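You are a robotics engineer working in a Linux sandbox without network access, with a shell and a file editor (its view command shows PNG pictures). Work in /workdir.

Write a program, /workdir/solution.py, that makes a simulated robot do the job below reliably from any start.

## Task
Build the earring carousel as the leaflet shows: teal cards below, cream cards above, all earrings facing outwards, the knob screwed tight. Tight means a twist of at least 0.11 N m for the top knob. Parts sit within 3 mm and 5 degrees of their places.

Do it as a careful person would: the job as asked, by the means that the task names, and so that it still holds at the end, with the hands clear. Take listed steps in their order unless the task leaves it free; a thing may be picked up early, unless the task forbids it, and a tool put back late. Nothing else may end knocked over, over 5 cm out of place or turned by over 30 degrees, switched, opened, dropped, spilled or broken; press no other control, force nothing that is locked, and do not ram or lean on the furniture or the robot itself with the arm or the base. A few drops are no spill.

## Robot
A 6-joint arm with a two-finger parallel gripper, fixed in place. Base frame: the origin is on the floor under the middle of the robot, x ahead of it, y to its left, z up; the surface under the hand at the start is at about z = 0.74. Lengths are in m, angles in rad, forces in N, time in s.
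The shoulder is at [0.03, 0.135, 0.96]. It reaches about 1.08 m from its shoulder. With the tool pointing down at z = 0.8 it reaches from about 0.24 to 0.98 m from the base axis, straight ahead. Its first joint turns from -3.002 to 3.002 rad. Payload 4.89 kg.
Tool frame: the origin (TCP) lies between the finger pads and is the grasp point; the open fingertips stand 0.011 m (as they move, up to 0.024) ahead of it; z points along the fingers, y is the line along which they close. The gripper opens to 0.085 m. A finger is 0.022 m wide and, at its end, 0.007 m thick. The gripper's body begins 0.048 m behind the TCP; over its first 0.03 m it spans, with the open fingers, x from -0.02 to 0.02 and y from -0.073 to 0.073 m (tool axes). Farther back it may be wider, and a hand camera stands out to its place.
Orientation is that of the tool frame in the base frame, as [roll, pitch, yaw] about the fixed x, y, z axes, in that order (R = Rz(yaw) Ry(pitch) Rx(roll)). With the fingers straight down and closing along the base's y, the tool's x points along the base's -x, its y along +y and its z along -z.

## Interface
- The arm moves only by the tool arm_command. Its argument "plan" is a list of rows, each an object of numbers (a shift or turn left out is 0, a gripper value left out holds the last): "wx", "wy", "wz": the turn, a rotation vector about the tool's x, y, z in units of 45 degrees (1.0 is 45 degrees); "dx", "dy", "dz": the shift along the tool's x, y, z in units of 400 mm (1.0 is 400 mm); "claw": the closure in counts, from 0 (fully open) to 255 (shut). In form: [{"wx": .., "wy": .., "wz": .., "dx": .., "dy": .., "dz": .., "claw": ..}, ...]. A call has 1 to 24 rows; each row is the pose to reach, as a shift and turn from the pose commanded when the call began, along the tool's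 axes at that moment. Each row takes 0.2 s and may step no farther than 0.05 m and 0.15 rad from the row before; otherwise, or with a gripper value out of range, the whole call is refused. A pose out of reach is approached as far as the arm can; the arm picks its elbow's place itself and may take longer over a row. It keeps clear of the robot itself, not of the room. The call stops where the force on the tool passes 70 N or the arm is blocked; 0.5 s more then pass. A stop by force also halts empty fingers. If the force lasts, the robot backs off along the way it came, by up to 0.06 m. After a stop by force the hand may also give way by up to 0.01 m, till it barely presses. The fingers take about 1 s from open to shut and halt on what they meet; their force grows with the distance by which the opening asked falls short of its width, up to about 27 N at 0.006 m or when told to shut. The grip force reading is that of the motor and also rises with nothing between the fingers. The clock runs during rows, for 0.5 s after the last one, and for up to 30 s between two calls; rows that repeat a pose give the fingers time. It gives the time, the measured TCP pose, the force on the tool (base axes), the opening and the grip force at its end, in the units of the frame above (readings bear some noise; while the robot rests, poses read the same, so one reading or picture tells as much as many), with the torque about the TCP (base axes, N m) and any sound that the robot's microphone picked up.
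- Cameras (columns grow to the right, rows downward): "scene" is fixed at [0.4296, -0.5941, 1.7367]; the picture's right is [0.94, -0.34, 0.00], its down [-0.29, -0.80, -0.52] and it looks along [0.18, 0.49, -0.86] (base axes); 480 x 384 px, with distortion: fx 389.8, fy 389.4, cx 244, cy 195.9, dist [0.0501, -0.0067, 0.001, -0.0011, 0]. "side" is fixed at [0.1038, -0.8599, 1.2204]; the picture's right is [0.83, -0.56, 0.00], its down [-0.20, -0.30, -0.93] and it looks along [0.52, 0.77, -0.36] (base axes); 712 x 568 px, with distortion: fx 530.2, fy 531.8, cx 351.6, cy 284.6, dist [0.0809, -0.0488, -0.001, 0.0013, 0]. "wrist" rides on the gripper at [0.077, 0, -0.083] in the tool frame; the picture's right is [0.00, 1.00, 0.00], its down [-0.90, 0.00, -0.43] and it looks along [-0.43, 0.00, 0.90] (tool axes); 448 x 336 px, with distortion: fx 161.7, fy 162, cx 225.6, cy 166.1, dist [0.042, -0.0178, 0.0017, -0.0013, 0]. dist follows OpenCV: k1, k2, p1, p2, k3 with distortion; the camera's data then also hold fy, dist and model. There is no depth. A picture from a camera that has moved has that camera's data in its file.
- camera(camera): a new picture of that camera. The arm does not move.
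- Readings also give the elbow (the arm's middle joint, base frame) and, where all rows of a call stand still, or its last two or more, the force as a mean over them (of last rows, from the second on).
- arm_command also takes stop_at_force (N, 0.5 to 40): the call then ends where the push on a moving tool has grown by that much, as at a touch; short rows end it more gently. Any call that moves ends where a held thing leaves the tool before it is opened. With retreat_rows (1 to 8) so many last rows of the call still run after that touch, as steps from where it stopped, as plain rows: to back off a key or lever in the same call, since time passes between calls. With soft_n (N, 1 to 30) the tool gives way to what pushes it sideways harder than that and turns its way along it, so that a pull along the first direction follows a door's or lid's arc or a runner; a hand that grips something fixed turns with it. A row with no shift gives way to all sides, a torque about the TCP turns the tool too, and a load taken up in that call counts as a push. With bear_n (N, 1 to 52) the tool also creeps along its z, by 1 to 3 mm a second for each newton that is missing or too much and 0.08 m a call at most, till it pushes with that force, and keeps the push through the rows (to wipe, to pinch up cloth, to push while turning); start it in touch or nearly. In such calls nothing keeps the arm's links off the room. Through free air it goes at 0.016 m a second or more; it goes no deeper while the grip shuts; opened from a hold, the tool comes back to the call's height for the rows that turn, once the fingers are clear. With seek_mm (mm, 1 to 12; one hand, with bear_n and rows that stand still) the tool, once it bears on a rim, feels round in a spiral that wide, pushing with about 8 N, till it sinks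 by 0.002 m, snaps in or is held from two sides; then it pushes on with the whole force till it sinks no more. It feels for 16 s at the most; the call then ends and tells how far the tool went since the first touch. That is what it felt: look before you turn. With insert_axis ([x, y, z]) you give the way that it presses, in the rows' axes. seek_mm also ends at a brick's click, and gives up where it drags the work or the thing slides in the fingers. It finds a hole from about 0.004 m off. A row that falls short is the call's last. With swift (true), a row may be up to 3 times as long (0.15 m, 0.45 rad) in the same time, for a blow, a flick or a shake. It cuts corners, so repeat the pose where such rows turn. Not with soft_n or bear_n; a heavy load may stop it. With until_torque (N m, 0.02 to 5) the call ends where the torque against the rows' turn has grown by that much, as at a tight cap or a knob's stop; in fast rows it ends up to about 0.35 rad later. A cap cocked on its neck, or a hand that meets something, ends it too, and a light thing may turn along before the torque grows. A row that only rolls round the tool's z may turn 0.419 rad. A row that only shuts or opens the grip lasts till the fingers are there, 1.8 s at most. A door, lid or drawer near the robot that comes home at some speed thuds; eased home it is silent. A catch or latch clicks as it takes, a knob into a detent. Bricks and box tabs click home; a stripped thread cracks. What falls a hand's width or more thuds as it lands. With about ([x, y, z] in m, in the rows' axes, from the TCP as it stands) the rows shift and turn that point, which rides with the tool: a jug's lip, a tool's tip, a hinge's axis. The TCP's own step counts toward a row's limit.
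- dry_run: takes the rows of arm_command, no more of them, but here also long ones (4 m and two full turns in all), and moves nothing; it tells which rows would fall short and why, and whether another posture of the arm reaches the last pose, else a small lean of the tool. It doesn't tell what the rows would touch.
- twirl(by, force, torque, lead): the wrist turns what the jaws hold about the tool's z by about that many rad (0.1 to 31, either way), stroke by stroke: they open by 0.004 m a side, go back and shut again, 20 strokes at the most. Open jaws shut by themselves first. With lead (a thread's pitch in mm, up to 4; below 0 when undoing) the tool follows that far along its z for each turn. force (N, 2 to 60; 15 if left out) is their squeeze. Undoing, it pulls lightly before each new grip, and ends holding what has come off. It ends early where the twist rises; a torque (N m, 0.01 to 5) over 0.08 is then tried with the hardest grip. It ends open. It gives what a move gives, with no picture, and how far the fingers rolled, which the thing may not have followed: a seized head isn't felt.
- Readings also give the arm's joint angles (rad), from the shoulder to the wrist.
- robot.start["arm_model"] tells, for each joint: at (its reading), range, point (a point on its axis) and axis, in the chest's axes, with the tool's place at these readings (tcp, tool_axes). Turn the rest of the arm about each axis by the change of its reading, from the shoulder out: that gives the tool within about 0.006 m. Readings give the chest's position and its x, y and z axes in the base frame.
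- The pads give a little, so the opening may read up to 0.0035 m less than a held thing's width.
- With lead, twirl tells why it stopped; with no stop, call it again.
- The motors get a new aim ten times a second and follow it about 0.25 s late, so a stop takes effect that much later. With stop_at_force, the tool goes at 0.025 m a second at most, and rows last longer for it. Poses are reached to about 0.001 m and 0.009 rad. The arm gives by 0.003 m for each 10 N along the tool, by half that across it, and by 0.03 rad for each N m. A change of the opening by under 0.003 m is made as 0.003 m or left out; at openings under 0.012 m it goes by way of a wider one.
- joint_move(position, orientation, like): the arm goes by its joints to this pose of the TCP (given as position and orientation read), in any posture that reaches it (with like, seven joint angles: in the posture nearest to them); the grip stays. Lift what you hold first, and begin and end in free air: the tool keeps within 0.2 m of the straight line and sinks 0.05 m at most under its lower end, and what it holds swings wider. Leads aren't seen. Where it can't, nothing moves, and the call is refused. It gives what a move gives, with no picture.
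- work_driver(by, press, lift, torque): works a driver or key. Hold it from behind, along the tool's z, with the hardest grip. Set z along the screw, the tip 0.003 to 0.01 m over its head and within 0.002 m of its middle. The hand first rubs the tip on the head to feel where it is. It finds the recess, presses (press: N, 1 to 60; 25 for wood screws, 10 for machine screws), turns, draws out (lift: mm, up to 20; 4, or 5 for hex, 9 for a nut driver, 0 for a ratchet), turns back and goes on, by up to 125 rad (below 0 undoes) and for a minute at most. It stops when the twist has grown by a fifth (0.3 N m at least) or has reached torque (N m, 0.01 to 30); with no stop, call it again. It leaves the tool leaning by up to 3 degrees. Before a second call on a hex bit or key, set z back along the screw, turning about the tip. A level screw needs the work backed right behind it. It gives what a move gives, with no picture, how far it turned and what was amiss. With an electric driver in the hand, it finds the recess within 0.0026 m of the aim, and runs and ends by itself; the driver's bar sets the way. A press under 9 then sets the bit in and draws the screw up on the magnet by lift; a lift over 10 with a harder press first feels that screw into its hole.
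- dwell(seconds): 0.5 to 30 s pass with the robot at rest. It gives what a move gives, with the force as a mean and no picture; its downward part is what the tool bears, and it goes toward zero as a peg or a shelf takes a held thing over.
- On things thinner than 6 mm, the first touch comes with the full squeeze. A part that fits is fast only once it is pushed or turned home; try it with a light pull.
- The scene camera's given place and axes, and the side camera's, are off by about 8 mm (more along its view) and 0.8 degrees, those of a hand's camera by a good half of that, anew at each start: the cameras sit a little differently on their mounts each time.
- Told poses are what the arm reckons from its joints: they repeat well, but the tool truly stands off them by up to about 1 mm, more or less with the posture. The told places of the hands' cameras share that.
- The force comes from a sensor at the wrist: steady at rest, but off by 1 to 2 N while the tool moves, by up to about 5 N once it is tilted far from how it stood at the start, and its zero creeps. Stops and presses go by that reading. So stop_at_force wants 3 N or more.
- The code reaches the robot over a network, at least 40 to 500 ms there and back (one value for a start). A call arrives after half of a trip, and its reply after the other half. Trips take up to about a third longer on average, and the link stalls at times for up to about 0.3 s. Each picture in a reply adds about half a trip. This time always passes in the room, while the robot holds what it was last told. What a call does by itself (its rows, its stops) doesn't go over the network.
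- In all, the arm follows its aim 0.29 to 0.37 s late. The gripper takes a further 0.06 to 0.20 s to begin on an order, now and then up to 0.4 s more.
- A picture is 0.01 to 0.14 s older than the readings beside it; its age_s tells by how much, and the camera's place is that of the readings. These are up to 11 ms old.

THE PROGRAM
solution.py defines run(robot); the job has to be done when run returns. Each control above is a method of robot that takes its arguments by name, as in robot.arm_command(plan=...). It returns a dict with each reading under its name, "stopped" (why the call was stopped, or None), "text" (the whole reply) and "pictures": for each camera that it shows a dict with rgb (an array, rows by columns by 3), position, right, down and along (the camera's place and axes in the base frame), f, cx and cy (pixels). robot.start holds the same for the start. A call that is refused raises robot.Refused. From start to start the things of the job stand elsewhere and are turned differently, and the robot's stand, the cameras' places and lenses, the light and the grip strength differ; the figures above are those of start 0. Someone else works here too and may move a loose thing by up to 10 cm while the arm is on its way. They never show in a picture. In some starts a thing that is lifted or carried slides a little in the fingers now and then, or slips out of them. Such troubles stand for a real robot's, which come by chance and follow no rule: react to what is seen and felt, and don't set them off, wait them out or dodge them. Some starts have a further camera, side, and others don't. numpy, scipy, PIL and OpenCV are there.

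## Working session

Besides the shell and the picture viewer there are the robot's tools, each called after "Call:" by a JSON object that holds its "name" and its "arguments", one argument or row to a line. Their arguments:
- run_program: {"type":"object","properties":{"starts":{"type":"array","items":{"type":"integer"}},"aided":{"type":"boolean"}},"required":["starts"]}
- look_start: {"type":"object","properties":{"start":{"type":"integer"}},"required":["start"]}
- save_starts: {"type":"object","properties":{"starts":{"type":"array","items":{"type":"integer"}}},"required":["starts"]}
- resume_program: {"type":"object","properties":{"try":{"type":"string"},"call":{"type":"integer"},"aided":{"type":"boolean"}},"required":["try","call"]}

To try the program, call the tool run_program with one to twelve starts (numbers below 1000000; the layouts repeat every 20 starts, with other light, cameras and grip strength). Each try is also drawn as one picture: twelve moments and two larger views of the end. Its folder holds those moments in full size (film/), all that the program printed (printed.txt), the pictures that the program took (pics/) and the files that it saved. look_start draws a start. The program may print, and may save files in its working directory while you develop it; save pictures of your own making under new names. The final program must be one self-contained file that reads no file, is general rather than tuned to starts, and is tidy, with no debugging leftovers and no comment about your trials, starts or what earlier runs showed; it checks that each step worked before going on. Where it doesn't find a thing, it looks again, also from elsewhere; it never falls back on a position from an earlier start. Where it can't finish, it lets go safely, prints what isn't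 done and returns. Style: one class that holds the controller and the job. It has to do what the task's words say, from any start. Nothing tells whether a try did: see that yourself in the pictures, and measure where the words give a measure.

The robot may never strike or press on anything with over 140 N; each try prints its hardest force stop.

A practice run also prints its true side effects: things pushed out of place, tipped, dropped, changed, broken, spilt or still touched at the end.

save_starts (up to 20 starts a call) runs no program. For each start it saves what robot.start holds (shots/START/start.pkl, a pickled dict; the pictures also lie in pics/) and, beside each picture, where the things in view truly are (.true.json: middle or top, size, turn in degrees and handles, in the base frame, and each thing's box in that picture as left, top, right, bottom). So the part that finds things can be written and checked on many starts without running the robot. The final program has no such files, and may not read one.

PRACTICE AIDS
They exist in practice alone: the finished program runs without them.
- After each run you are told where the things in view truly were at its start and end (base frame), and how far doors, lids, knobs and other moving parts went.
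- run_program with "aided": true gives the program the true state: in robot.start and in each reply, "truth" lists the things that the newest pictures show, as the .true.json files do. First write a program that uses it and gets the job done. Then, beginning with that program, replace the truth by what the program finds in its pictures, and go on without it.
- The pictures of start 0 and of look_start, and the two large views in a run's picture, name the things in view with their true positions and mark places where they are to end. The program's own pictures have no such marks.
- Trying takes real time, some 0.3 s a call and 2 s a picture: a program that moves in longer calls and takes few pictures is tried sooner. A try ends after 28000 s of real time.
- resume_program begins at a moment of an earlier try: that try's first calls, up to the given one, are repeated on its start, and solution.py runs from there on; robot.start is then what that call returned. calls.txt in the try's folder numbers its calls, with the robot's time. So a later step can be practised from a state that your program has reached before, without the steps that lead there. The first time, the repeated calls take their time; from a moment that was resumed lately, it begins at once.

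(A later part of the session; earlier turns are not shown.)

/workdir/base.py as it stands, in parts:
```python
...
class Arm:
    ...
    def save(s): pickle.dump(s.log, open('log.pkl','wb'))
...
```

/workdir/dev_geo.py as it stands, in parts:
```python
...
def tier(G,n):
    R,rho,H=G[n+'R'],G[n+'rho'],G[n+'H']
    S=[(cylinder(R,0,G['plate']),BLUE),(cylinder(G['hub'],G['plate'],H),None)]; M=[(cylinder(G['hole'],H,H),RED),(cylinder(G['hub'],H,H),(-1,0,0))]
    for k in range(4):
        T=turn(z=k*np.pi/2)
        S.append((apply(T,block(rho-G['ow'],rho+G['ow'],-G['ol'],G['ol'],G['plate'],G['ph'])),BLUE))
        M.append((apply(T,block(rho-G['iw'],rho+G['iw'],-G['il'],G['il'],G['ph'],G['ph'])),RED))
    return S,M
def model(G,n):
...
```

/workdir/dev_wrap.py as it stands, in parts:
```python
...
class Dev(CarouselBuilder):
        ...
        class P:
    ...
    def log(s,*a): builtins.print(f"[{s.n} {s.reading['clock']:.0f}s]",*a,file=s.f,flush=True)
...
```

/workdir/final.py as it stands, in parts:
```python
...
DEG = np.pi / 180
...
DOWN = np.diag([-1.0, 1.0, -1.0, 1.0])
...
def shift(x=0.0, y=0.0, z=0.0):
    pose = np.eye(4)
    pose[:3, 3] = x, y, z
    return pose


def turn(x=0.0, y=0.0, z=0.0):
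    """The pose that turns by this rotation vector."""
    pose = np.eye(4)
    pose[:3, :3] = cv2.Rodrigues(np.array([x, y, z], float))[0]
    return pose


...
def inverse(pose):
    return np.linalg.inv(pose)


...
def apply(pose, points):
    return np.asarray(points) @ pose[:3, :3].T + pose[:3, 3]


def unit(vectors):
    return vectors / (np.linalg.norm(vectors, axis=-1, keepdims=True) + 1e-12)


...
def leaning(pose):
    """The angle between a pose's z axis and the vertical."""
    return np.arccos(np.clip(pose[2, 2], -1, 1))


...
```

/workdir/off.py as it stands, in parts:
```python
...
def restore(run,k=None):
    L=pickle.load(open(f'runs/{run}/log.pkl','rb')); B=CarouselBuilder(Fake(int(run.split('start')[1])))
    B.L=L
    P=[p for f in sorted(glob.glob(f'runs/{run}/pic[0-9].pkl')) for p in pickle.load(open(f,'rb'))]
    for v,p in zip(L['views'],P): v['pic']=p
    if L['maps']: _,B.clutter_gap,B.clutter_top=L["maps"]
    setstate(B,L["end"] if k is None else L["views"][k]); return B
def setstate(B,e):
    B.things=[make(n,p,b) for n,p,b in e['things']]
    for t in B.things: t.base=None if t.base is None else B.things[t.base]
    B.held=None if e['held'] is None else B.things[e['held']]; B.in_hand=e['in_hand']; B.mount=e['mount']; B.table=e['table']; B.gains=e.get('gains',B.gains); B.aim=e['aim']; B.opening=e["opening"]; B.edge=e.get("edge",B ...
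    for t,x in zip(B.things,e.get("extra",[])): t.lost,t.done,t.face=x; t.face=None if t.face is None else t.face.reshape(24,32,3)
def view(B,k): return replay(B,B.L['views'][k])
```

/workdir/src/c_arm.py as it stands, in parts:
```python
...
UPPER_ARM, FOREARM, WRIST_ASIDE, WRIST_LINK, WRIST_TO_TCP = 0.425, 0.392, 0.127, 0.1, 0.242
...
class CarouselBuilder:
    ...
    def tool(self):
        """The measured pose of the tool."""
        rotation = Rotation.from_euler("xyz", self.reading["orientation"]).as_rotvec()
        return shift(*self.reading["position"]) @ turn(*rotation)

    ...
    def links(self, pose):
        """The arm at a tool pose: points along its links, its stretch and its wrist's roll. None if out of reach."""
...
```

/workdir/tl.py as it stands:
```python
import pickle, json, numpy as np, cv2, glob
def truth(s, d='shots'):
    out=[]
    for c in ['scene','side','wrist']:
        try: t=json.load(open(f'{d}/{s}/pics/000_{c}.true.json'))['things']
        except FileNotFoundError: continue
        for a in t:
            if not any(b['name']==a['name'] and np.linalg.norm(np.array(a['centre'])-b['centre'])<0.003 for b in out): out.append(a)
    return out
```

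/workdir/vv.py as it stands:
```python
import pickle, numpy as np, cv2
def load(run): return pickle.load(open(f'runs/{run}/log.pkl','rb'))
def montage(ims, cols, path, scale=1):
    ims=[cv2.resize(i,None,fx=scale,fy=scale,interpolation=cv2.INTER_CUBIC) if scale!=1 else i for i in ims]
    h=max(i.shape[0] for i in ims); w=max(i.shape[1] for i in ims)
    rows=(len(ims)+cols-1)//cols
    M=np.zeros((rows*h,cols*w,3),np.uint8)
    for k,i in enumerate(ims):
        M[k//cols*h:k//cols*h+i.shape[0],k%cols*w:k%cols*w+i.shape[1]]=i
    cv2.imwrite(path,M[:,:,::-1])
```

```bash
cd /workdir; cat > t43.py <<'EOF'
exec(open('off.py').read())
for run in '057_start146','057_start145':
    B=restore(run); n=0
    for j,c in enumerate(B.L['calls']):
        r=c[2]
        if 'forearm' in (r.get('stopped') or ''):
            for r in (B.L['calls'][j-1][2],r):
                B.reading=r; T=B.tool(); P=B.links(T)
                wrist,swing,link,roll=B.wrist(T); ahead,left,up=turn(z=swing)[:3,:3].T
                end=wrist-WRIST_LINK*unit(link)-WRIST_ASIDE*left+B.shoulder
                out=[]
                for t in B.things:
                    if t.base and t.base.name!='rack' or t.name=='foot':
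                        S=apply(t.pose,t.model.skin); D=cdist(P.points,S); i,k=np.unravel_index(D.argmin(),D.shape)
                        out.append((round(D.min()*1e3),t.name,(turn(z=swing)[:3,:3].T@(S[k]-end)*1e3).round()))
                out.sort(key=lambda o:o[0])
                print(run,r['position'],'lean',round(leaning(T@DOWN)/DEG),r['joint angles'],'elbow',r['elbow'],'end',end*1e3,'forearm dir',turn(z=swing)[:3,:3].T@unit(end-r['elbow']),out[:2])
            n+=1
            if n>2: break
print(B.robot.start['arm_model'])
EOF
python3 t43.py
```

```text
057_start146 [0.7077, -0.1962, 0.7684] lean 0 [-0.494, 0.717, 0.0, 1.614, 2.332, 1.571, 2.08] elbow [0.309, -0.1261, 1.28] end [ 559.98 -261.97 1010.26] forearm dir [ 0.73 -0.01 -0.69] [(61, 'knob', array([  0.,  66., -61.])), (68, 'foot', array([ -6.,  68., -67.]))]
057_start146 [0.7076, -0.1416, 0.7769] lean 1 [-0.419, 0.674, 0.0, 1.677, 2.374, 1.569, 2.159] elbow [0.305, -0.1009, 1.2918] end [ 560.15 -216.47 1016.51] forearm dir [ 0.71 -0.01 -0.7 ] [(68, 'knob', array([  2.,  28., -68.])), (75, 'foot', array([ 11.,  26., -74.]))]
057_start146 [0.7075, -0.1954, 0.7665] lean 0 [-0.492, 0.719, 0.0, 1.616, 2.334, 1.569, 2.084] elbow [0.31, -0.126, 1.2801] end [ 559.76 -262.04 1008.54] forearm dir [ 0.72 -0.01 -0.69] [(60, 'knob', array([  0.,  66., -60.])), (66, 'foot', array([ -6.,  69., -66.]))]
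057_start146 [0.7074, -0.1513, 0.7851] lean 1 [-0.433, 0.663, 0.0, 1.667, 2.351, 1.567, 2.149] elbow [0.3, -0.1039, 1.2951] end [ 559.24 -224.69 1024.97] forearm dir [ 0.73 -0.01 -0.69] [(76, 'knob', array([ -1.,  29., -76.])), (83, 'foot', array([  8.,  34., -82.]))]
057_start146 [0.708, -0.1959, 0.764] lean 0 [-0.492, 0.724, 0.0, 1.614, 2.339, 1.571, 2.082] elbow [0.311, -0.1272, 1.278] end [ 560.58 -262.15 1006.05] forearm dir [ 0.72 -0.01 -0.69] [(57, 'knob', array([ -0.,  66., -57.])), (64, 'foot', array([ -7.,  68., -63.]))]
057_start146 [0.7104, -0.1577, 0.7822] lean 1 [-0.44, 0.675, 0.0, 1.651, 2.346, 1.567, 2.136] elbow [0.3042, -0.107, 1.2911] end [ 562.39 -230.27 1022.37] forearm dir [ 0.73 -0.01 -0.68] [(73, 'knob', array([  1.,  49., -73.])), (80, 'foot', array([  4.,  35., -80.]))]
057_start145 [0.7413, -0.0143, 0.7749] lean 1 [-0.218, 0.712, 0.0, 1.607, 2.337, 1.573, -0.087] elbow [0.3331, -0.0531, 1.282] end [ 613.3  -116.55 1015.14] forearm dir [ 0.73 -0.01 -0.68] [(65, 'knob', array([  4.,  25., -65.])), (73, 'foot', array([ 12.,  21., -71.]))]
057_start145 [0.7424, -0.0156, 0.7876] lean 1 [-0.22, 0.691, 0.0, 1.604, 2.316, 1.573, -0.089] elbow [0.3262, -0.0519, 1.2879] end [ 613.28 -117.51 1027.42] forearm dir [ 0.75 -0.01 -0.66] [(78, 'knob', array([  4.,  26., -77.])), (85, 'foot', array([ 12.,  22., -84.]))]
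057_start145 [0.7394, -0.0137, 0.7748] lean 1 [-0.22, 0.712, 0.0, 1.611, 2.335, 1.569, -0.093] elbow [0.3328, -0.0539, 1.2818] end [ 611.38 -116.85 1015.18] forearm dir [ 0.73 -0.01 -0.68] [(66, 'knob', array([  6.,  26., -65.])), (73, 'foot', array([ 14.,  21., -71.]))]
057_start145 [0.7408, -0.0158, 0.7869] lean 1 [-0.222, 0.689, 0.0, 1.611, 2.32, 1.569, -0.096] elbow [0.325, -0.053, 1.2881] end [ 611.85 -118.32 1026.96] forearm dir [ 0.75 -0.01 -0.66] [(77, 'knob', array([  5.,  27., -77.])), (84, 'foot', array([ 13.,  23., -83.]))]
057_start145 [0.7404, -0.0139, 0.7747] lean 1 [-0.218, 0.712, 0.0, 1.607, 2.335, 1.573, -0.091] elbow [0.333, -0.0529, 1.282] end [ 612.77 -116.65 1015.16] forearm dir [ 0.73 -0.01 -0.68] [(65, 'knob', array([  5.,  26., -65.])), (73, 'foot', array([ 13.,  21., -71.]))]
057_start145 [0.7418, -0.0161, 0.7877] lean 1 [-0.222, 0.689, 0.0, 1.607, 2.318, 1.571, -0.094] elbow [0.3249, -0.052, 1.2879] end [ 612.57 -117.91 1027.52] forearm dir [ 0.75 -0.01 -0.66] [(78, 'knob', array([  4.,  27., -78.])), (85, 'foot', array([ 13.,  22., -84.]))]
{'at': [-0.15307, 0.23056, 0.0, 1.71356, 1.94273, 1.57254, -0.15149], 'range': [[-2.96706, 2.96706], [-1.65806, 1.95477], [0.0, 0.0], [0.03491, 2.86234], [-1.15192, 4.76475], [-2.96706, 2.96706], [-3.05433, 3.05433]], 'point': [[0.06, 0.0, 0.0], [0.081, 0.1364, 0.0], [0.081, 0.1364, 0.0], [0.1571, -0.0079, 0.4137], [0.5178, -0.0635, 0.2707], [0.5372, 0.062, 0.2707], [0.6358, 0.0466, 0.1706]], 'axis': [[0.0, 0.0, 1.0], [0.1524, 0.9883, 0.0], [0.0, 0.0, 0.0], [0.1524, 0.9883, 0.0], [-0.1524, -0.9883, 0.0], [-0.9883, 0.1524, 0.0016], [-0.0018, -0.0014, -1.0]], 'slides': [False, False, False, False, False, False, False], 'tcp': [0.6356, 0.0464, 0.0285], 'tool_axes': [[-1.0, 0.0015, 0.0018], [0.0015, 1.0, -0.0014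], [-0.0018, -0.0014, -1.0]]}
```

```bash
cd /workdir; python3 -c "
from PIL import Image
import glob
a=[Image.open(f) for f in ['runs/057_start146/film/11_831s.png',sorted(glob.glob('runs/057_start145/film/*'))[-1],'runs/057_start146/film/06_223s.png','runs/057_start146/film/08_354s.png']]
print(a[0].size)
w,h=a[0].size
m=Image.new('RGB',(2*w,2*h))
for k,i in enumerate(a): m.paste(i,(k%2*w,k//2*h))
m.resize((1280,int(1280*h/w))).save('v/a.png')"
```

```text
(640, 400)
```

View /workdir/v/a.png

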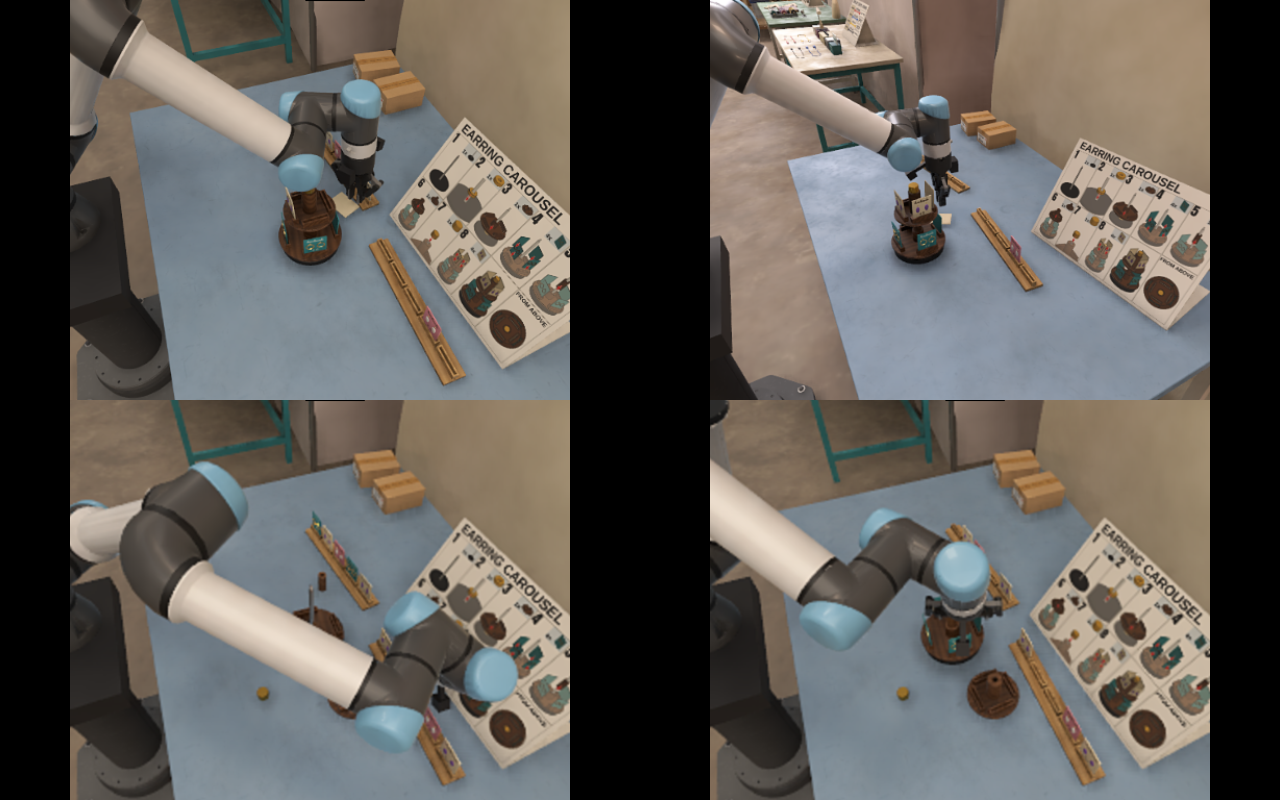

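```bash
cd /workdir; sed 's/  */ /g' runs/057_start144/log.txt | sed -n '/STEP 13/,$p' | grep -v "search\|measure\|DRAG\|STOP \[3\] row . .*0.0 $" | cut -c1-175 | head -90
```

```text
[331 757s] STEP 13 cream card 3
[334 762s] seated cream card 35/38 move [ 0.1 -0.1 -0.2 0.1 0.9 -0.1] err [ 2.7 -1.1 -0.3] yaw -0.0 tilt 2
[334 762s] read True pattern 0.35
[334 762s] PICK cream card tilt 30 gyaw 90.0 roll 1.6 span 0.64 gaps [20. 20. 20. 20. 20. 20. 20.]
[340 772s] STOP [] row 4: the held thing left the tool; the [0.7702, 0.1849, 0.8566] [-0.3, -1.1, -1.2] 0.0 
[341 772s] SLIDE cream card world [ -1. -0.2 -29. ] tilt 0.0 -> 1.0 at [0.769, 0.179, 0.782] after 1.6 w 0.0
[346 779s] LOST ['cream card'] v 75
[349 784s] LOCATED cream card at [770.1 178.4 42. ] lean 0 x_up 0.00 top 0 base rack err [ 1.1 -0.6 -0.3] yaw -0.2 tilt 1
[352 788s] seated cream card 37/40 move [-0. 0.1 0.1 -0.1 -0.3 -0. ] err [ 0.7 -0.4 -0.3] yaw -0.2 tilt 1
[352 788s] read True pattern 0.37
[352 788s] PICK cream card tilt 30 gyaw 90.0 roll 1.6 span 0.64 gaps [20. 20. 20. 20. 20. 20. 20.]
[359 800s] picked w 0.002 err [ 1.9 0.3 -0.9] yaw -0.4 tilt 0
[359 800s] ENTER roll -2.0 gaps [20. 5.8 15.4 20. 20. 20. 20. ] held err [ 1.9 0.3 -0.9] yaw -0.4 tilt 0
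[360 800s] STOP [] row 4: the held thing left the tool; the [0.7067, 0.1512, 0.8803] [0.2, -0.8, -0.8] 0.0 
[361 800s] SLIDE cream card world [ 15.5 20.4 -88.4] tilt 0.0 -> 98.0 at [0.723, 0.165, 0.745] after 3.8 w 0.0
[366 808s] LOST ['cream card'] v 79
[369 813s] LOCATED cream card at [723.1 164.7 6. ] lean 97 x_up -0.99 top -168 base None err [ 0.1 -0.3 0.7] yaw 3.9 tilt 98
[375 829s] POKE True (112, array([733.5, 139.8, -0. ])) from at [723.1 164.7 6. ] lean 97 x_up -0.99 top -168 base None
[381 837s] LOCATED cream card at [693.5 231.5 1. ] lean 90 x_up -1.00 top -158 base None err [ 0.5 -1.5 -1.3] yaw 20.6 tilt 90
[383 852s] STOP [3] row 8: the force on the tool changed by a [0.6935, 0.2311, 0.7676] [0.3, -0.2, 1.1] 0.0 
[394 891s] STOP [3] row 8: the force on the tool changed by a [0.5202, 0.0159, 0.7677] [0.8, -0.6, 1.2] 0.0 
[405 924s] STOP [3] row 8: the force on the tool changed by a [0.4317, -0.2398, 0.7679] [0.5, -0.8, 0.8] 0.0 
[416 954s] STOP [3] row 8: the force on the tool changed by a [0.3523, -0.5027, 0.7678] [0.5, -0.1, 0.8] 0.0 
[425 969s] STOP [3] row 8: the force on the tool changed by a [0.337, -0.5399, 0.7676] [0.4, -0.1, 0.9] 0.0 
[434 985s] STOP [3] row 8: the force on the tool changed by a [0.3472, -0.534, 0.7679] [0.7, -0.7, 1.0] 0.0 
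[441 997s] PICK cream card tilt 0 gyaw -90.0 roll 1.6 span 0.67 gaps [20. 20. 20. 20. 20. 9.2 20. ]
[448 1016s] picked w 0.002 err [-1.3 0.3 0.5] yaw 33.5 tilt 90
[448 1016s] ENTER roll 1.6 gaps [20. 5. 14.4 20. 20. 20. 20. ] held err [-1.3 0.3 0.5] yaw 33.5 tilt 90
[449 1016s] STOP [] row 24: the held thing left the tool; the [0.5377, -0.3904, 0.8943] [-0.1, -0.9, 0.1] 0.0 
[450 1016s] SLIDE cream card world [ -11. -60.9 -105.3] tilt 91.0 -> 89.0 at [0.528, -0.442, 0.742] after 7.8 w 0.0
[455 1028s] LOST ['cream card'] v 89
[458 1032s] LOCATED cream card at [ 527.5 -442.8 1. ] lean 90 x_up -1.00 top -87 base None err [-0.5 -0.8 -1.3] yaw -1.5 tilt 90
[460 1045s] STOP [3] row 8: the force on the tool changed by a [0.5275, -0.4429, 0.7675] [0.3, -0.3, 1.0] 0.0 
[471 1074s] STOP [3] row 8: the force on the tool changed by a [0.3364, -0.5408, 0.7678] [0.5, -1.0, 1.5] 0.0 
[482 1100s] STOP [3] row 8: the force on the tool changed by a [0.336, -0.5522, 0.7677] [0.7, -0.5, 1.2] 0.0 
[489 1111s] PICK cream card tilt 0 gyaw -90.0 roll 1.6 span 0.67 gaps [20. 20. 20. 20. 20. 9.2 20. ]
[495 1124s] picked w 0.002 err [-0.2 -1.1 0.1] yaw -35.6 tilt 90
[495 1124s] ENTER roll 1.6 gaps [20. 5. 14.4 20. 20. 20. 20. ] held err [-0.2 -1.1 0.1] yaw -35.6 tilt 90
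[497 1124s] SLIDE cream card world [-1.9 -0.4 -1.7] tilt 91.0 -> 13.0 at [0.537, -0.381, 0.846] after 7.9 w 0.002
[498 1130s] SLIDE cream card world [ 0.3 -0.4 -5.5] tilt 13.0 -> 4.0 at [0.627, -0.186, 0.922] after 11.1 w 0.002
[499 1133s] STOP [5] row 3: the force on the tool changed by a [0.6312, -0.1751, 0.9669] [0.0, -1.0, 0.8] 0.002 
[504 1138s] STOP [5] row 3: the force on the tool changed by a [0.6299, -0.1763, 0.967] [0.0, -0.6, 0.9] 0.002 
[509 1143s] STOP [5] row 3: the force on the tool changed by a [0.6314, -0.1735, 0.9668] [-0.5, -2.1, 0.8] 0.002 
[514 1148s] STOP [5] row 3: the force on the tool changed by a [0.6297, -0.1777, 0.9671] [-0.1, -1.1, 1.3] 0.002 
[519 1153s] STOP [5] row 4: the force on the tool changed by a [0.6319, -0.1714, 0.9662] [-0.6, -1.1, 0.5] 0.002 
[524 1159s] STOP [5] row 3: the force on the tool changed by a [0.629, -0.1782, 0.9671] [-0.5, -0.5, 0.6] 0.002 
[529 1164s] STOP [5] row 4: the force on the tool changed by a [0.6323, -0.1703, 0.9663] [-0.6, -1.3, 0.1] 0.002 
[534 1169s] STOP [5] row 3: the force on the tool changed by a [0.6289, -0.1738, 0.9666] [-0.4, -1.1, 0.6] 0.002 
[535 1169s] MOVED small tier [0.591, -0.167, 0.896] -21.0 0 -> [0.591, -0.166, 0.896] -18.0 1 tool [0.6289, -0.1738, 0.9666]
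[535 1169s] MOVED earring card [0.577, -0.205, 0.901] -21.0 0 -> [0.578, -0.207, 0.901] -18.0 4 tool [0.6289, -0.1738, 0.9666]
[535 1169s] MOVED earring card [0.553, -0.151, 0.902] -111.0 0 -> [0.552, -0.153, 0.902] -108.0 1 tool [0.6289, -0.1738, 0.9666]
[539 1174s] STOP [5] row 3: the force on the tool changed by a [0.6308, -0.1753, 0.9697] [-0.6, -0.8, -0.4] 0.002 
[545 1180s] STOP [5] row 3: the force on the tool changed by a [0.6317, -0.1696, 0.966] [-0.1, -0.9, 0.5] 0.002 
[551 1186s] STOP [5] row 4: the force on the tool changed by a [0.6316, -0.1707, 0.9656] [0.1, -0.2, 0.0] 0.002 
[552 1186s] SLIDE cream card world [-0.6 -1.7 0.7] tilt 4.0 -> 6.0 at [0.629, -0.182, 0.913] after 65.7 w 0.002
[557 1193s] STOP [5] row 4: the force on the tool changed by a [0.632, -0.1693, 0.9651] [0.2, -0.6, 0.6] 0.002 
[563 1199s] STOP [5] row 4: the force on the tool changed by a [0.6317, -0.1729, 0.9648] [-0.2, -0.4, -0.5] 0.002 
[569 1205s] STOP [5] row 4: the force on the tool changed by a [0.6325, -0.1701, 0.9644] [0.0, -1.1, 0.3] 0.002 
[570 1207s] entered [-0.6 7.3] h 17.7 F [0.0, -1.1, 0.3]
[570 1207s] STOP [5] row 3: the force on the tool changed by a [0.6328, -0.17, 0.9643] [-0.3, -1.5, 0.5] 0.002 
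[571 1208s] let go at 17.6 F [-0.3, -1.5, 0.5]
[584 1237s] seated cream card 21/29 move [-0.2 0.1 0.1 -0.1 -1.7 -0.2] err [-1.7 -3.9 -7.3] yaw 0.0 tilt 18
[593 1251s] PRINT Setback at cream card 3: the cream card is not seen in its place.
[598 1259s] LOST ['cream card'] v 114
[681 1443s] PRINT Setback at cream card 3: the cream card is nowhere to be seen.
[770 1648s] LOCATED cream card at [ 628.5 -179.6 161. ] lean 0 x_up 0.00 top 0 base small tier err [-2.5 -3.6 -7.3] yaw 0.1 tilt 18
[779 1670s] PRINT Setback at cream card 3: the cream card is not seen in its place.
[784 1678s] LOST ['cream card'] v 171
[801 1721s] Traceback (most recent call last):
 File "solution.py", line 2186, in run
 try: exec(EXP.get('code','B.build()'),{**globals(),'B':B})
 ~~~~^^^^^^^^^^^^^^^^^^^^^^^^^^^^^^^^^^^^^^^^^^^^^^^^^
 File "<string>", line 1, in <module>
 File "solution.py", line 2021, in build
 while steps and self.persist(*steps[0]):
 ~~~~~~~~~~~~^^^^^^^^^^^
 File "solution.py", line 2156, in persist
 r=super().persist(name,logged)
 File "solution.py", line 2032, in persist
 step()
 ~~~~^^
 File "solution.py", line 2153, in logged
 try: step()
 ~~~~^^
 File "solution.py", line 1983, in hang_card
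 self.find_lost()
 ~~~~~~~~~~~~~~^^
 File "solution.py", line 1468, in find_lost
 self.find_again(thing) if thing.name in ("foot", "rack") else self.locate(thing)
 ~~~~~~~~~~~^^^^^^^
```

```bash
cd /workdir; cat > t44.py <<'EOF'
exec(open('off.py').read())
B=restore('057_start144')
for j,c in enumerate(B.L['calls']):
    r=c[2]
    if 'truth' in r and 1125<r['clock']<1212 and c[1].get('stop_at_force'):
        T=r['truth']; tier=[a for a in T if a['name']=='small tier'][0]
        cd=min([a for a in T if a['name']=='earring card'],key=lambda a:np.linalg.norm(np.array(a['centre'])-[.63,-.175,.92]))
        F=shift(*tier['centre'][:2],0.867)@turn(z=tier['yaw']*DEG)
        print(r['clock'],'card',apply(inverse(F),cd['centre'])*1e3,'yaw',cd['yaw']-tier['yaw'],'tilt',cd['tilt'],'tcp',apply(inverse(F),r['position'])*1e3,r['ft_torque'],{k:v for k,v in cd.items() if k not in('name','centre','yaw','tilt','box')} if j%7==0 else '')
ims=[]
for k in (97,98,110,111,112,113,114,115):
    setstate(B,B.L['views'][k]); v=view(B,k); ims.append(cv2.resize(v.e['pic']['rgb'],None,fx=1,fy=1))
print(ims[0].shape)
cv2.imwrite('v/a.png',np.vstack([np.hstack(ims[:4]),np.hstack(ims[4:])])[...,::-1])
EOF
python3 t44.py
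```

```text
Traceback (most recent call last):
  File "/workdir/t44.py", line 5, in <module>
    if 'truth' in r and 1125<r['clock']<1212 and c[1].get('stop_at_force'):
                             ~^^^^^^^^^
KeyError: 'clock'
```

View /workdir/v/a.png

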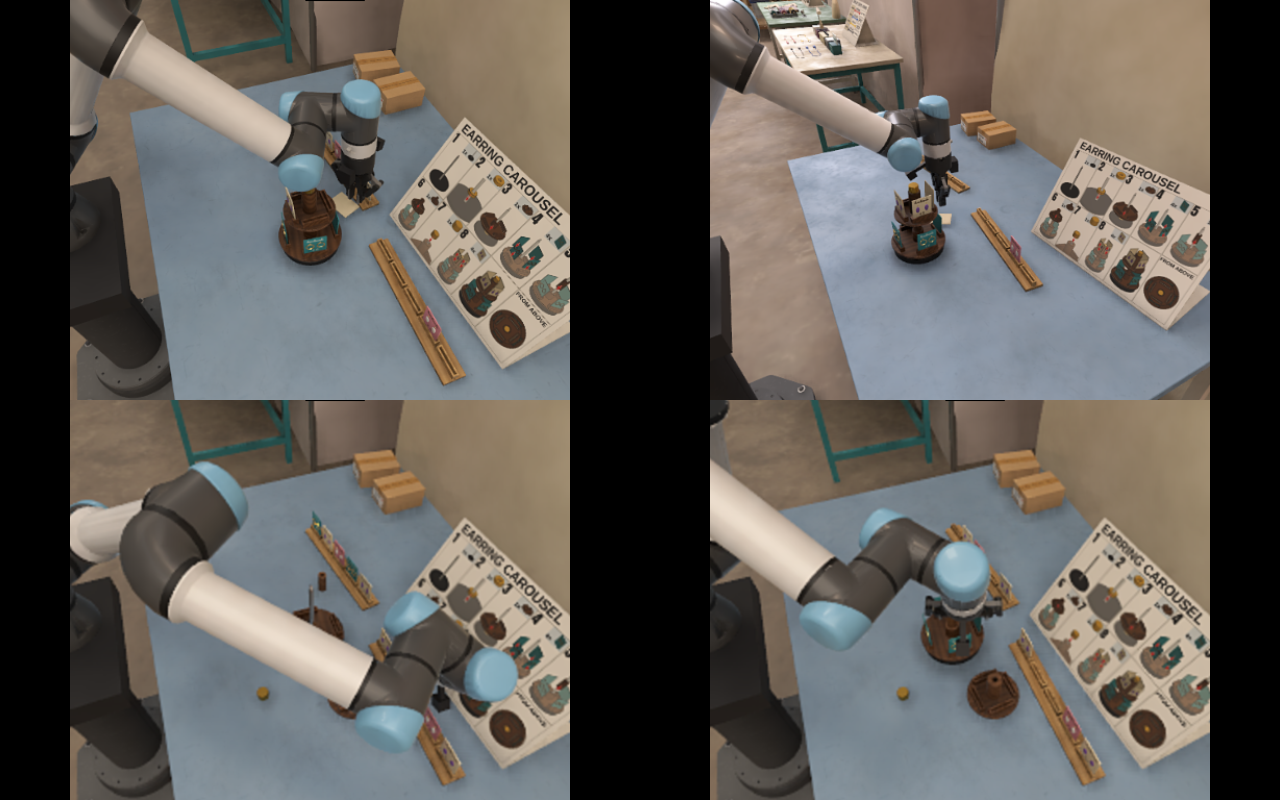

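```bash
cd /workdir; sed -i "s/if 'truth' in r and 1125/if 'clock' in r and 1125/" t44.py; python3 t44.py
```

```text
1135.5 card [41.35 -4.48 47.  ] yaw 89.0 tilt 4 tcp [40.79  5.91 99.9 ] [0.06, 0.04, -0.04] 
1140.4 card [40.78 -5.77 47.  ] yaw 89.0 tilt 4 tcp [ 40.01   4.32 100.  ] [0.02, 0.03, -0.04] 
1145.5 card [40.63 -2.61 47.  ] yaw 90.0 tilt 4 tcp [40.4   7.48 99.8 ] [0.07, 0.06, -0.06] 
1150.3 card [41.01 -7.42 47.  ] yaw 89.0 tilt 4 tcp [ 40.37   2.24 100.1 ] [0.09, -0.01, -0.05] 
1155.8 card [40.84 -1.1  47.  ] yaw 90.0 tilt 5 tcp [40.28  8.91 99.2 ] [0.05, -0.07, 0.01] {'size': [0.052, 0.004, 0.068], 'foot_top_z': [0.878, 0.95]}
1160.6 card [40.56 -8.   47.  ] yaw 91.0 tilt 4 tcp [ 39.85   2.23 100.1 ] [0.05, -0.02, -0.02] 
1166.0 card [40.5  -0.16 46.  ] yaw 90.0 tilt 5 tcp [40.28 10.08 99.3 ] [0.04, -0.01, -0.02] 
1171.0 card [39.49 -5.04 47.  ] yaw 88.0 tilt 4 tcp [38.46  4.29 99.6 ] [0.01, -0.05, -0.02] 
1175.6 card [42.01 -6.33 50.  ] yaw 89.0 tilt 4 tcp [ 41.68   3.76 102.7 ] [0.09, 0.01, -0.03] 
1180.5 card [40.47 -1.57 47.  ] yaw 90.0 tilt 5 tcp [39.66  8.68 99.2 ] [0.01, 0.01, -0.03] 
1181.8 card [40.47 -1.57 46.  ] yaw 90.0 tilt 5 tcp [39.82  9.15 99.  ] [0.09, -0.02, -0.03] {'size': [0.052, 0.004, 0.068], 'foot_top_z': [0.877, 0.95]}
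1186.5 card [40.78 -2.52 46.  ] yaw 91.0 tilt 5 tcp [40.03  7.54 99.1 ] [-0.08, 0.08, -0.03] 
1188.0 card [41.14 -2.76 46.  ] yaw 91.0 tilt 6 tcp [39.92  8.77 98.6 ] [0.05, 0.02, -0.06] 
1192.8 card [40.49 -0.87 46.  ] yaw 90.0 tilt 6 tcp [39.81  9.69 98.4 ] [0.08, 0.06, -0.05] 
1194.3 card [40.49 -0.87 46.  ] yaw 90.0 tilt 6 tcp [39.84 10.23 98.1 ] [0.09, 0.01, -0.06] 
1198.9 card [41.17 -5.92 46.  ] yaw 90.0 tilt 7 tcp [40.77  6.   98.6 ] [-0.03, 0.06, -0.03] {'size': [0.052, 0.004, 0.068], 'foot_top_z': [0.876, 0.95]}
1200.4 card [41.27 -5.2  46.  ] yaw 91.0 tilt 8 tcp [40.61  7.44 97.8 ] [0.01, 0.09, -0.06] 
1205.3 card [40.84 -1.1  46.  ] yaw 90.0 tilt 8 tcp [40.37 10.44 98.  ] [0.16, 0.02, -0.04] 
1206.8 card [40.84 -1.1  45.  ] yaw 90.0 tilt 8 tcp [40.4  10.34 97.4 ] [0.11, 0.02, -0.04] 
1208.1 card [40.84 -1.1  45.  ] yaw 90.0 tilt 8 tcp [40.65 10.54 97.3 ] [0.09, 0.01, -0.01] {'size': [0.052, 0.004, 0.068], 'foot_top_z': [0.875, 0.949]}
(336, 448, 3)
```

View /workdir/v/a.png

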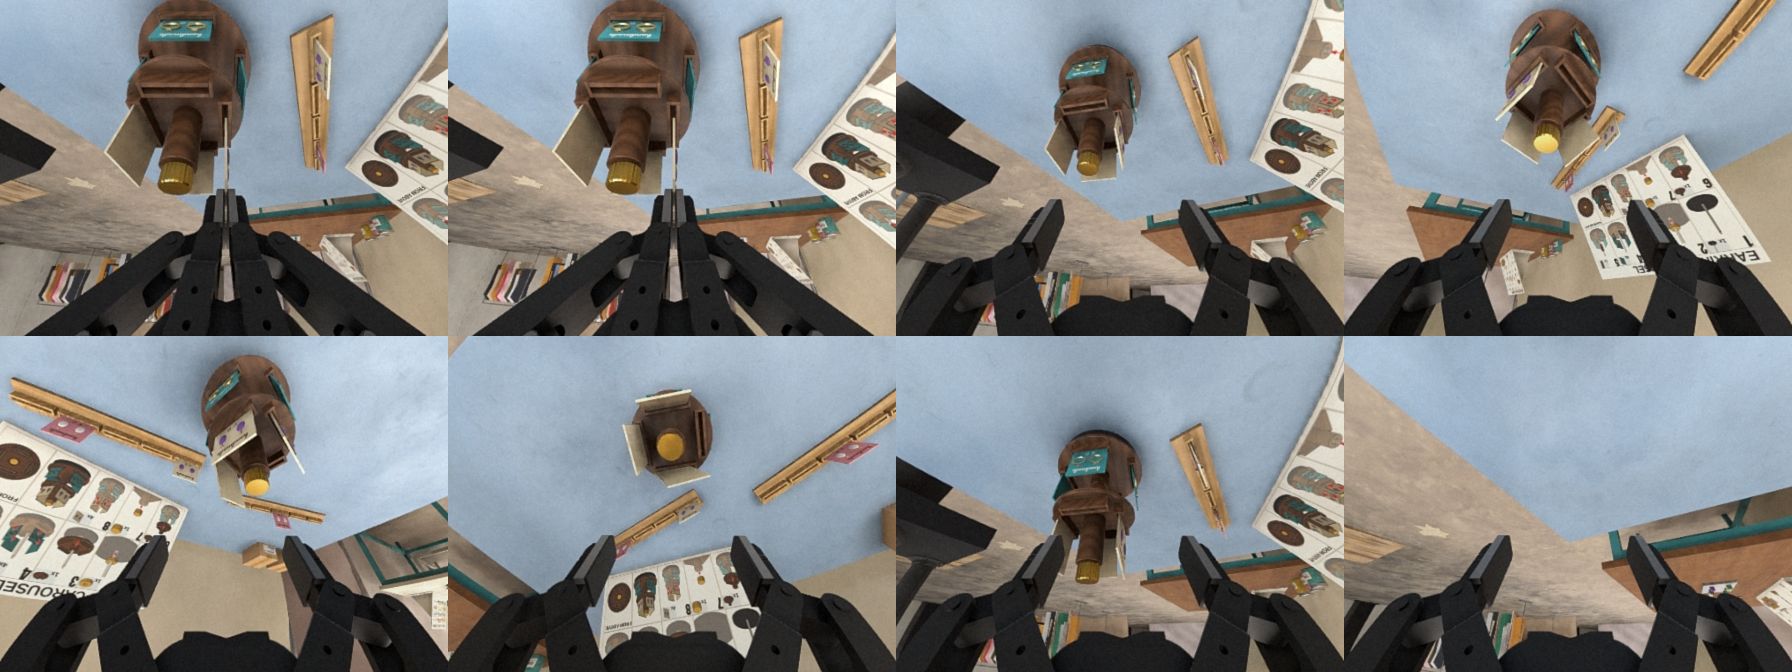

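```bash
cd /workdir; cat > t45.py <<'EOF'
exec(open('off.py').read())
for f in sorted(sum((glob.glob(f'runs/{p}*/log.pkl') for p in sys.argv[1:]),[])):
    L=pickle.load(open(f,'rb')); V=[v for v in L['views'] if v['tag']=='hover_over' and 'card' in v['things'][v['held']][0]]
    calls=[c for c in L['calls'] if 'position' in c[2]]; seq=[]; last=None
    for v in V:
        j=min(range(len(calls)),key=lambda j:np.linalg.norm(calls[j][2]['position']-v['tool'][:3,3]))
        name=v['things'][v['held']][0]; hs=None
        for c in calls[j+1:j+3]:
            r=c[2]
            if c[1].get('stop_at_force') and r['stopped'] and 'asked' in r['stopped']:
                T=shift(*r['position'])@turn(*Rotation.from_euler('xyz',r['orientation']).as_rotvec())
                z=(T@v['in_hand'])[2,3]-v['table']; seat=min((0.008,0.032,0.127),key=lambda s:abs(z-s-0.015)); hs=(z-seat)*1e3
                cd=min([a for a in r['truth'] if a['name']=='earring card'],key=lambda a:np.linalg.norm(np.array(a['centre'])-r['position']))
                e=(np.array(cd['centre'])-apply(T@v['in_hand'],[0,0,.034]))*1e3; e=(T@v['in_hand'])[:3,:3].T@e
                break
        key=(v['held'],v['in_hand'].round(6).tobytes())
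        if key!=last:
            if seq: print(f[5:17],head,seq)
            seq=[]; last=key
            if hs is not None: head=f"{name[:5]} true-belief {e.round(1)} tilt {cd['tilt']}"
        if hs is not None and (seq or hs>10): seq.append(float(round(hs,1)))
    if seq: print(f[5:17],head,seq)
EOF
python3 t45.py 051 052 057 | cut -c1-230
```

```text
051_start121 teal  true-belief [ 1.6 -0.2 -0.4] tilt 0 [13.4, 13.9]
051_start122 teal  true-belief [1.3 0.2 1. ] tilt 0 [12.9]
051_start122 cream true-belief [ 1.  -0.  -0.2] tilt 0 [15.1, 15.0, 14.9]
051_start123 cream true-belief [ 0.4  0.4 -0.2] tilt 0 [15.0]
051_start124 teal  true-belief [1.3 2.1 0.2] tilt 0 [13.9]
051_start124 cream true-belief [ 1.1 -0.3  0.4] tilt 0 [14.7]
051_start125 cream true-belief [ 0.8 -1.1 -0.9] tilt 0 [14.1, 14.4]
052_start126 teal  true-belief [1.1 0.1 2.2] tilt 0 [13.0, 13.3, 13.0, 13.1, 12.9, 13.0, 12.9, 10.2, 13.1, 13.2, 13.0, 13.0, 13.1, 13.3, 13.2, 13.3, 12.8, 13.3, 13.3, 13.0, 13.0, 13.1, 13.1, 13.2, 13.0]
052_start126 teal  true-belief [ 1.9  1.8 -2.9] tilt 2 [17.1]
052_start126 cream true-belief [ 1.  -1.1  1.1] tilt 0 [15.1]
052_start127 teal  true-belief [ 1.1 -1.7  0.2] tilt 0 [13.7, 13.8]
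052_start127 teal  true-belief [ 1.2  0.1 -0.4] tilt 2 [13.3, 13.4]
052_start127 cream true-belief [1.  0.3 0.3] tilt 0 [14.6]
052_start127 cream true-belief [ 1.3 -0.2  0.7] tilt 0 [14.3, 14.2, 14.6, 14.5]
052_start128 teal  true-belief [ 0.8  1.3 -0.1] tilt 0 [14.4]
052_start128 cream true-belief [ 1.7  0.6 -3.2] tilt 1 [18.5]
052_start129 teal  true-belief [ 1.2 -0.1  0.5] tilt 0 [13.7]
052_start129 cream true-belief [ 1.  -0.1 -0.6] tilt 0 [14.8, 14.7]
052_start130 teal  true-belief [ 0.5 -0.1 -0.3] tilt 1 [13.2, 13.3]
052_start130 cream true-belief [ 0.6 -0.7  0.1] tilt 0 [14.8, 14.6]
052_start130 cream true-belief [ 1.1 -0.2  0.6] tilt 0 [14.4, 14.2]
052_start130 cream true-belief [ 1.3 -0.5  0.2] tilt 0 [14.8, 14.7, 14.6, 14.7, 14.6, 14.6]
052_start131 cream true-belief [ 0.3 -0.9  0.3] tilt 0 [14.2, 14.2]
052_start132 cream true-belief [1.  1.5 0.1] tilt 0 [14.5]
052_start134 cream true-belief [ 1.2 -0.1  0.5] tilt 0 [14.6]
052_start134 cream true-belief [1.3 0.4 0.4] tilt 0 [14.7, 14.6, 14.9, 14.7, 14.6, 14.6, 14.6, 14.8, 14.7, 14.6, 14.5]
052_start135 cream true-belief [ 1.3  1.7 -6.3] tilt 1 [20.0]
052_start135 cream true-belief [ 1.1  0.6 -0. ] tilt 0 [14.8, 14.8, 14.8, 14.5]
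052_start136 cream true-belief [0.7 1.3 0.1] tilt 0 [14.6, 14.5]
057_start138 cream true-belief [1.5 0.9 0.6] tilt 0 [14.5]
057_start138 cream true-belief [1.4 0.1 0.4] tilt 0 [14.7, 14.7]
057_start139 cream true-belief [ 1.  -0.5  0.3] tilt 0 [14.8, 14.9, 14.8, 14.9, 14.4, 14.5, 14.4, 14.8, 14.7, 14.3, 14.6, 17.1, 17.0, 17.0, 16.8, 16.8, 17.0, 17.0, 17.1, 17.1, 16.8, 20.1]
057_start139 cream true-belief [ 1.1 -1.2  0.1] tilt 0 [15.0, 14.8]
057_start141 teal  true-belief [ 0.6  1.9 -0.1] tilt 0 [13.6]
057_start141 teal  true-belief [ 1.5  1.2 -1. ] tilt 1 [14.5]
057_start141 cream true-belief [ 1.7  0.5 -0.1] tilt 0 [14.6, 14.4, 14.4]
057_start142 teal  true-belief [ 1.4 -2.7 -3.5] tilt 4 [14.8, 14.8, 14.7, 14.9]
057_start142 cream true-belief [ 1.4  0.3 -0.5] tilt 0 [14.9, 14.8, 14.7]
057_start143 teal  true-belief [0.9 1.1 0.9] tilt 0 [14.2]
057_start143 cream true-belief [ 1.2 -0.2 -3.4] tilt 1 [19.5]
057_start144 teal  true-belief [ 0.9 -2.1  0.4] tilt 0 [13.9, 14.0]
057_start144 cream true-belief [1.4 0.6 0.6] tilt 0 [14.7]
057_start144 cream true-belief [ 0.5 -4.  -6.9] tilt 4 [20.2, 20.3, 20.1, 20.4, 19.5, 20.3, 19.6, 19.8, 23.0, 19.3, 18.9, 18.4, 18.1, 17.7]
057_start145 teal  true-belief [1.8 0.4 0.2] tilt 0 [13.0, 12.8]
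057_start145 cream true-belief [ 1.4 -0.9  0.3] tilt 0 [13.9, 13.9]
057_start146 teal  true-belief [ 1.3 -0.1 -2.1] tilt 1 [15.3]
057_start146 cream true-belief [ 1.   0.3 -4.5] tilt 1 [18.7]
057_start147 teal  true-belief [2.  2.1 0.4] tilt 0 [13.6]
057_start147 cream true-belief [ 1.7 -0.9 -5.1] tilt 1 [19.1, 19.2, 9.9]
057_start147 cream true-belief [ 1.6  3.6 -0.1] tilt 1 [15.2, 15.2, 15.0]
057_start147 cream true-belief [ 1.5  0.7 -0.2] tilt 0 [15.3, 15.0]
057_start148 teal  true-belief [1.5 0.9 0.1] tilt 0 [13.9]
057_start149 teal  true-belief [ 1.2 -0.9 -0.1] tilt 0 [14.0, 13.9]
057_start149 cream true-belief [ 1.   0.5 -6.2] tilt 1 [20.1]
057_start149 cream true-belief [0.8 0.3 0.2] tilt 0 [14.8]
```

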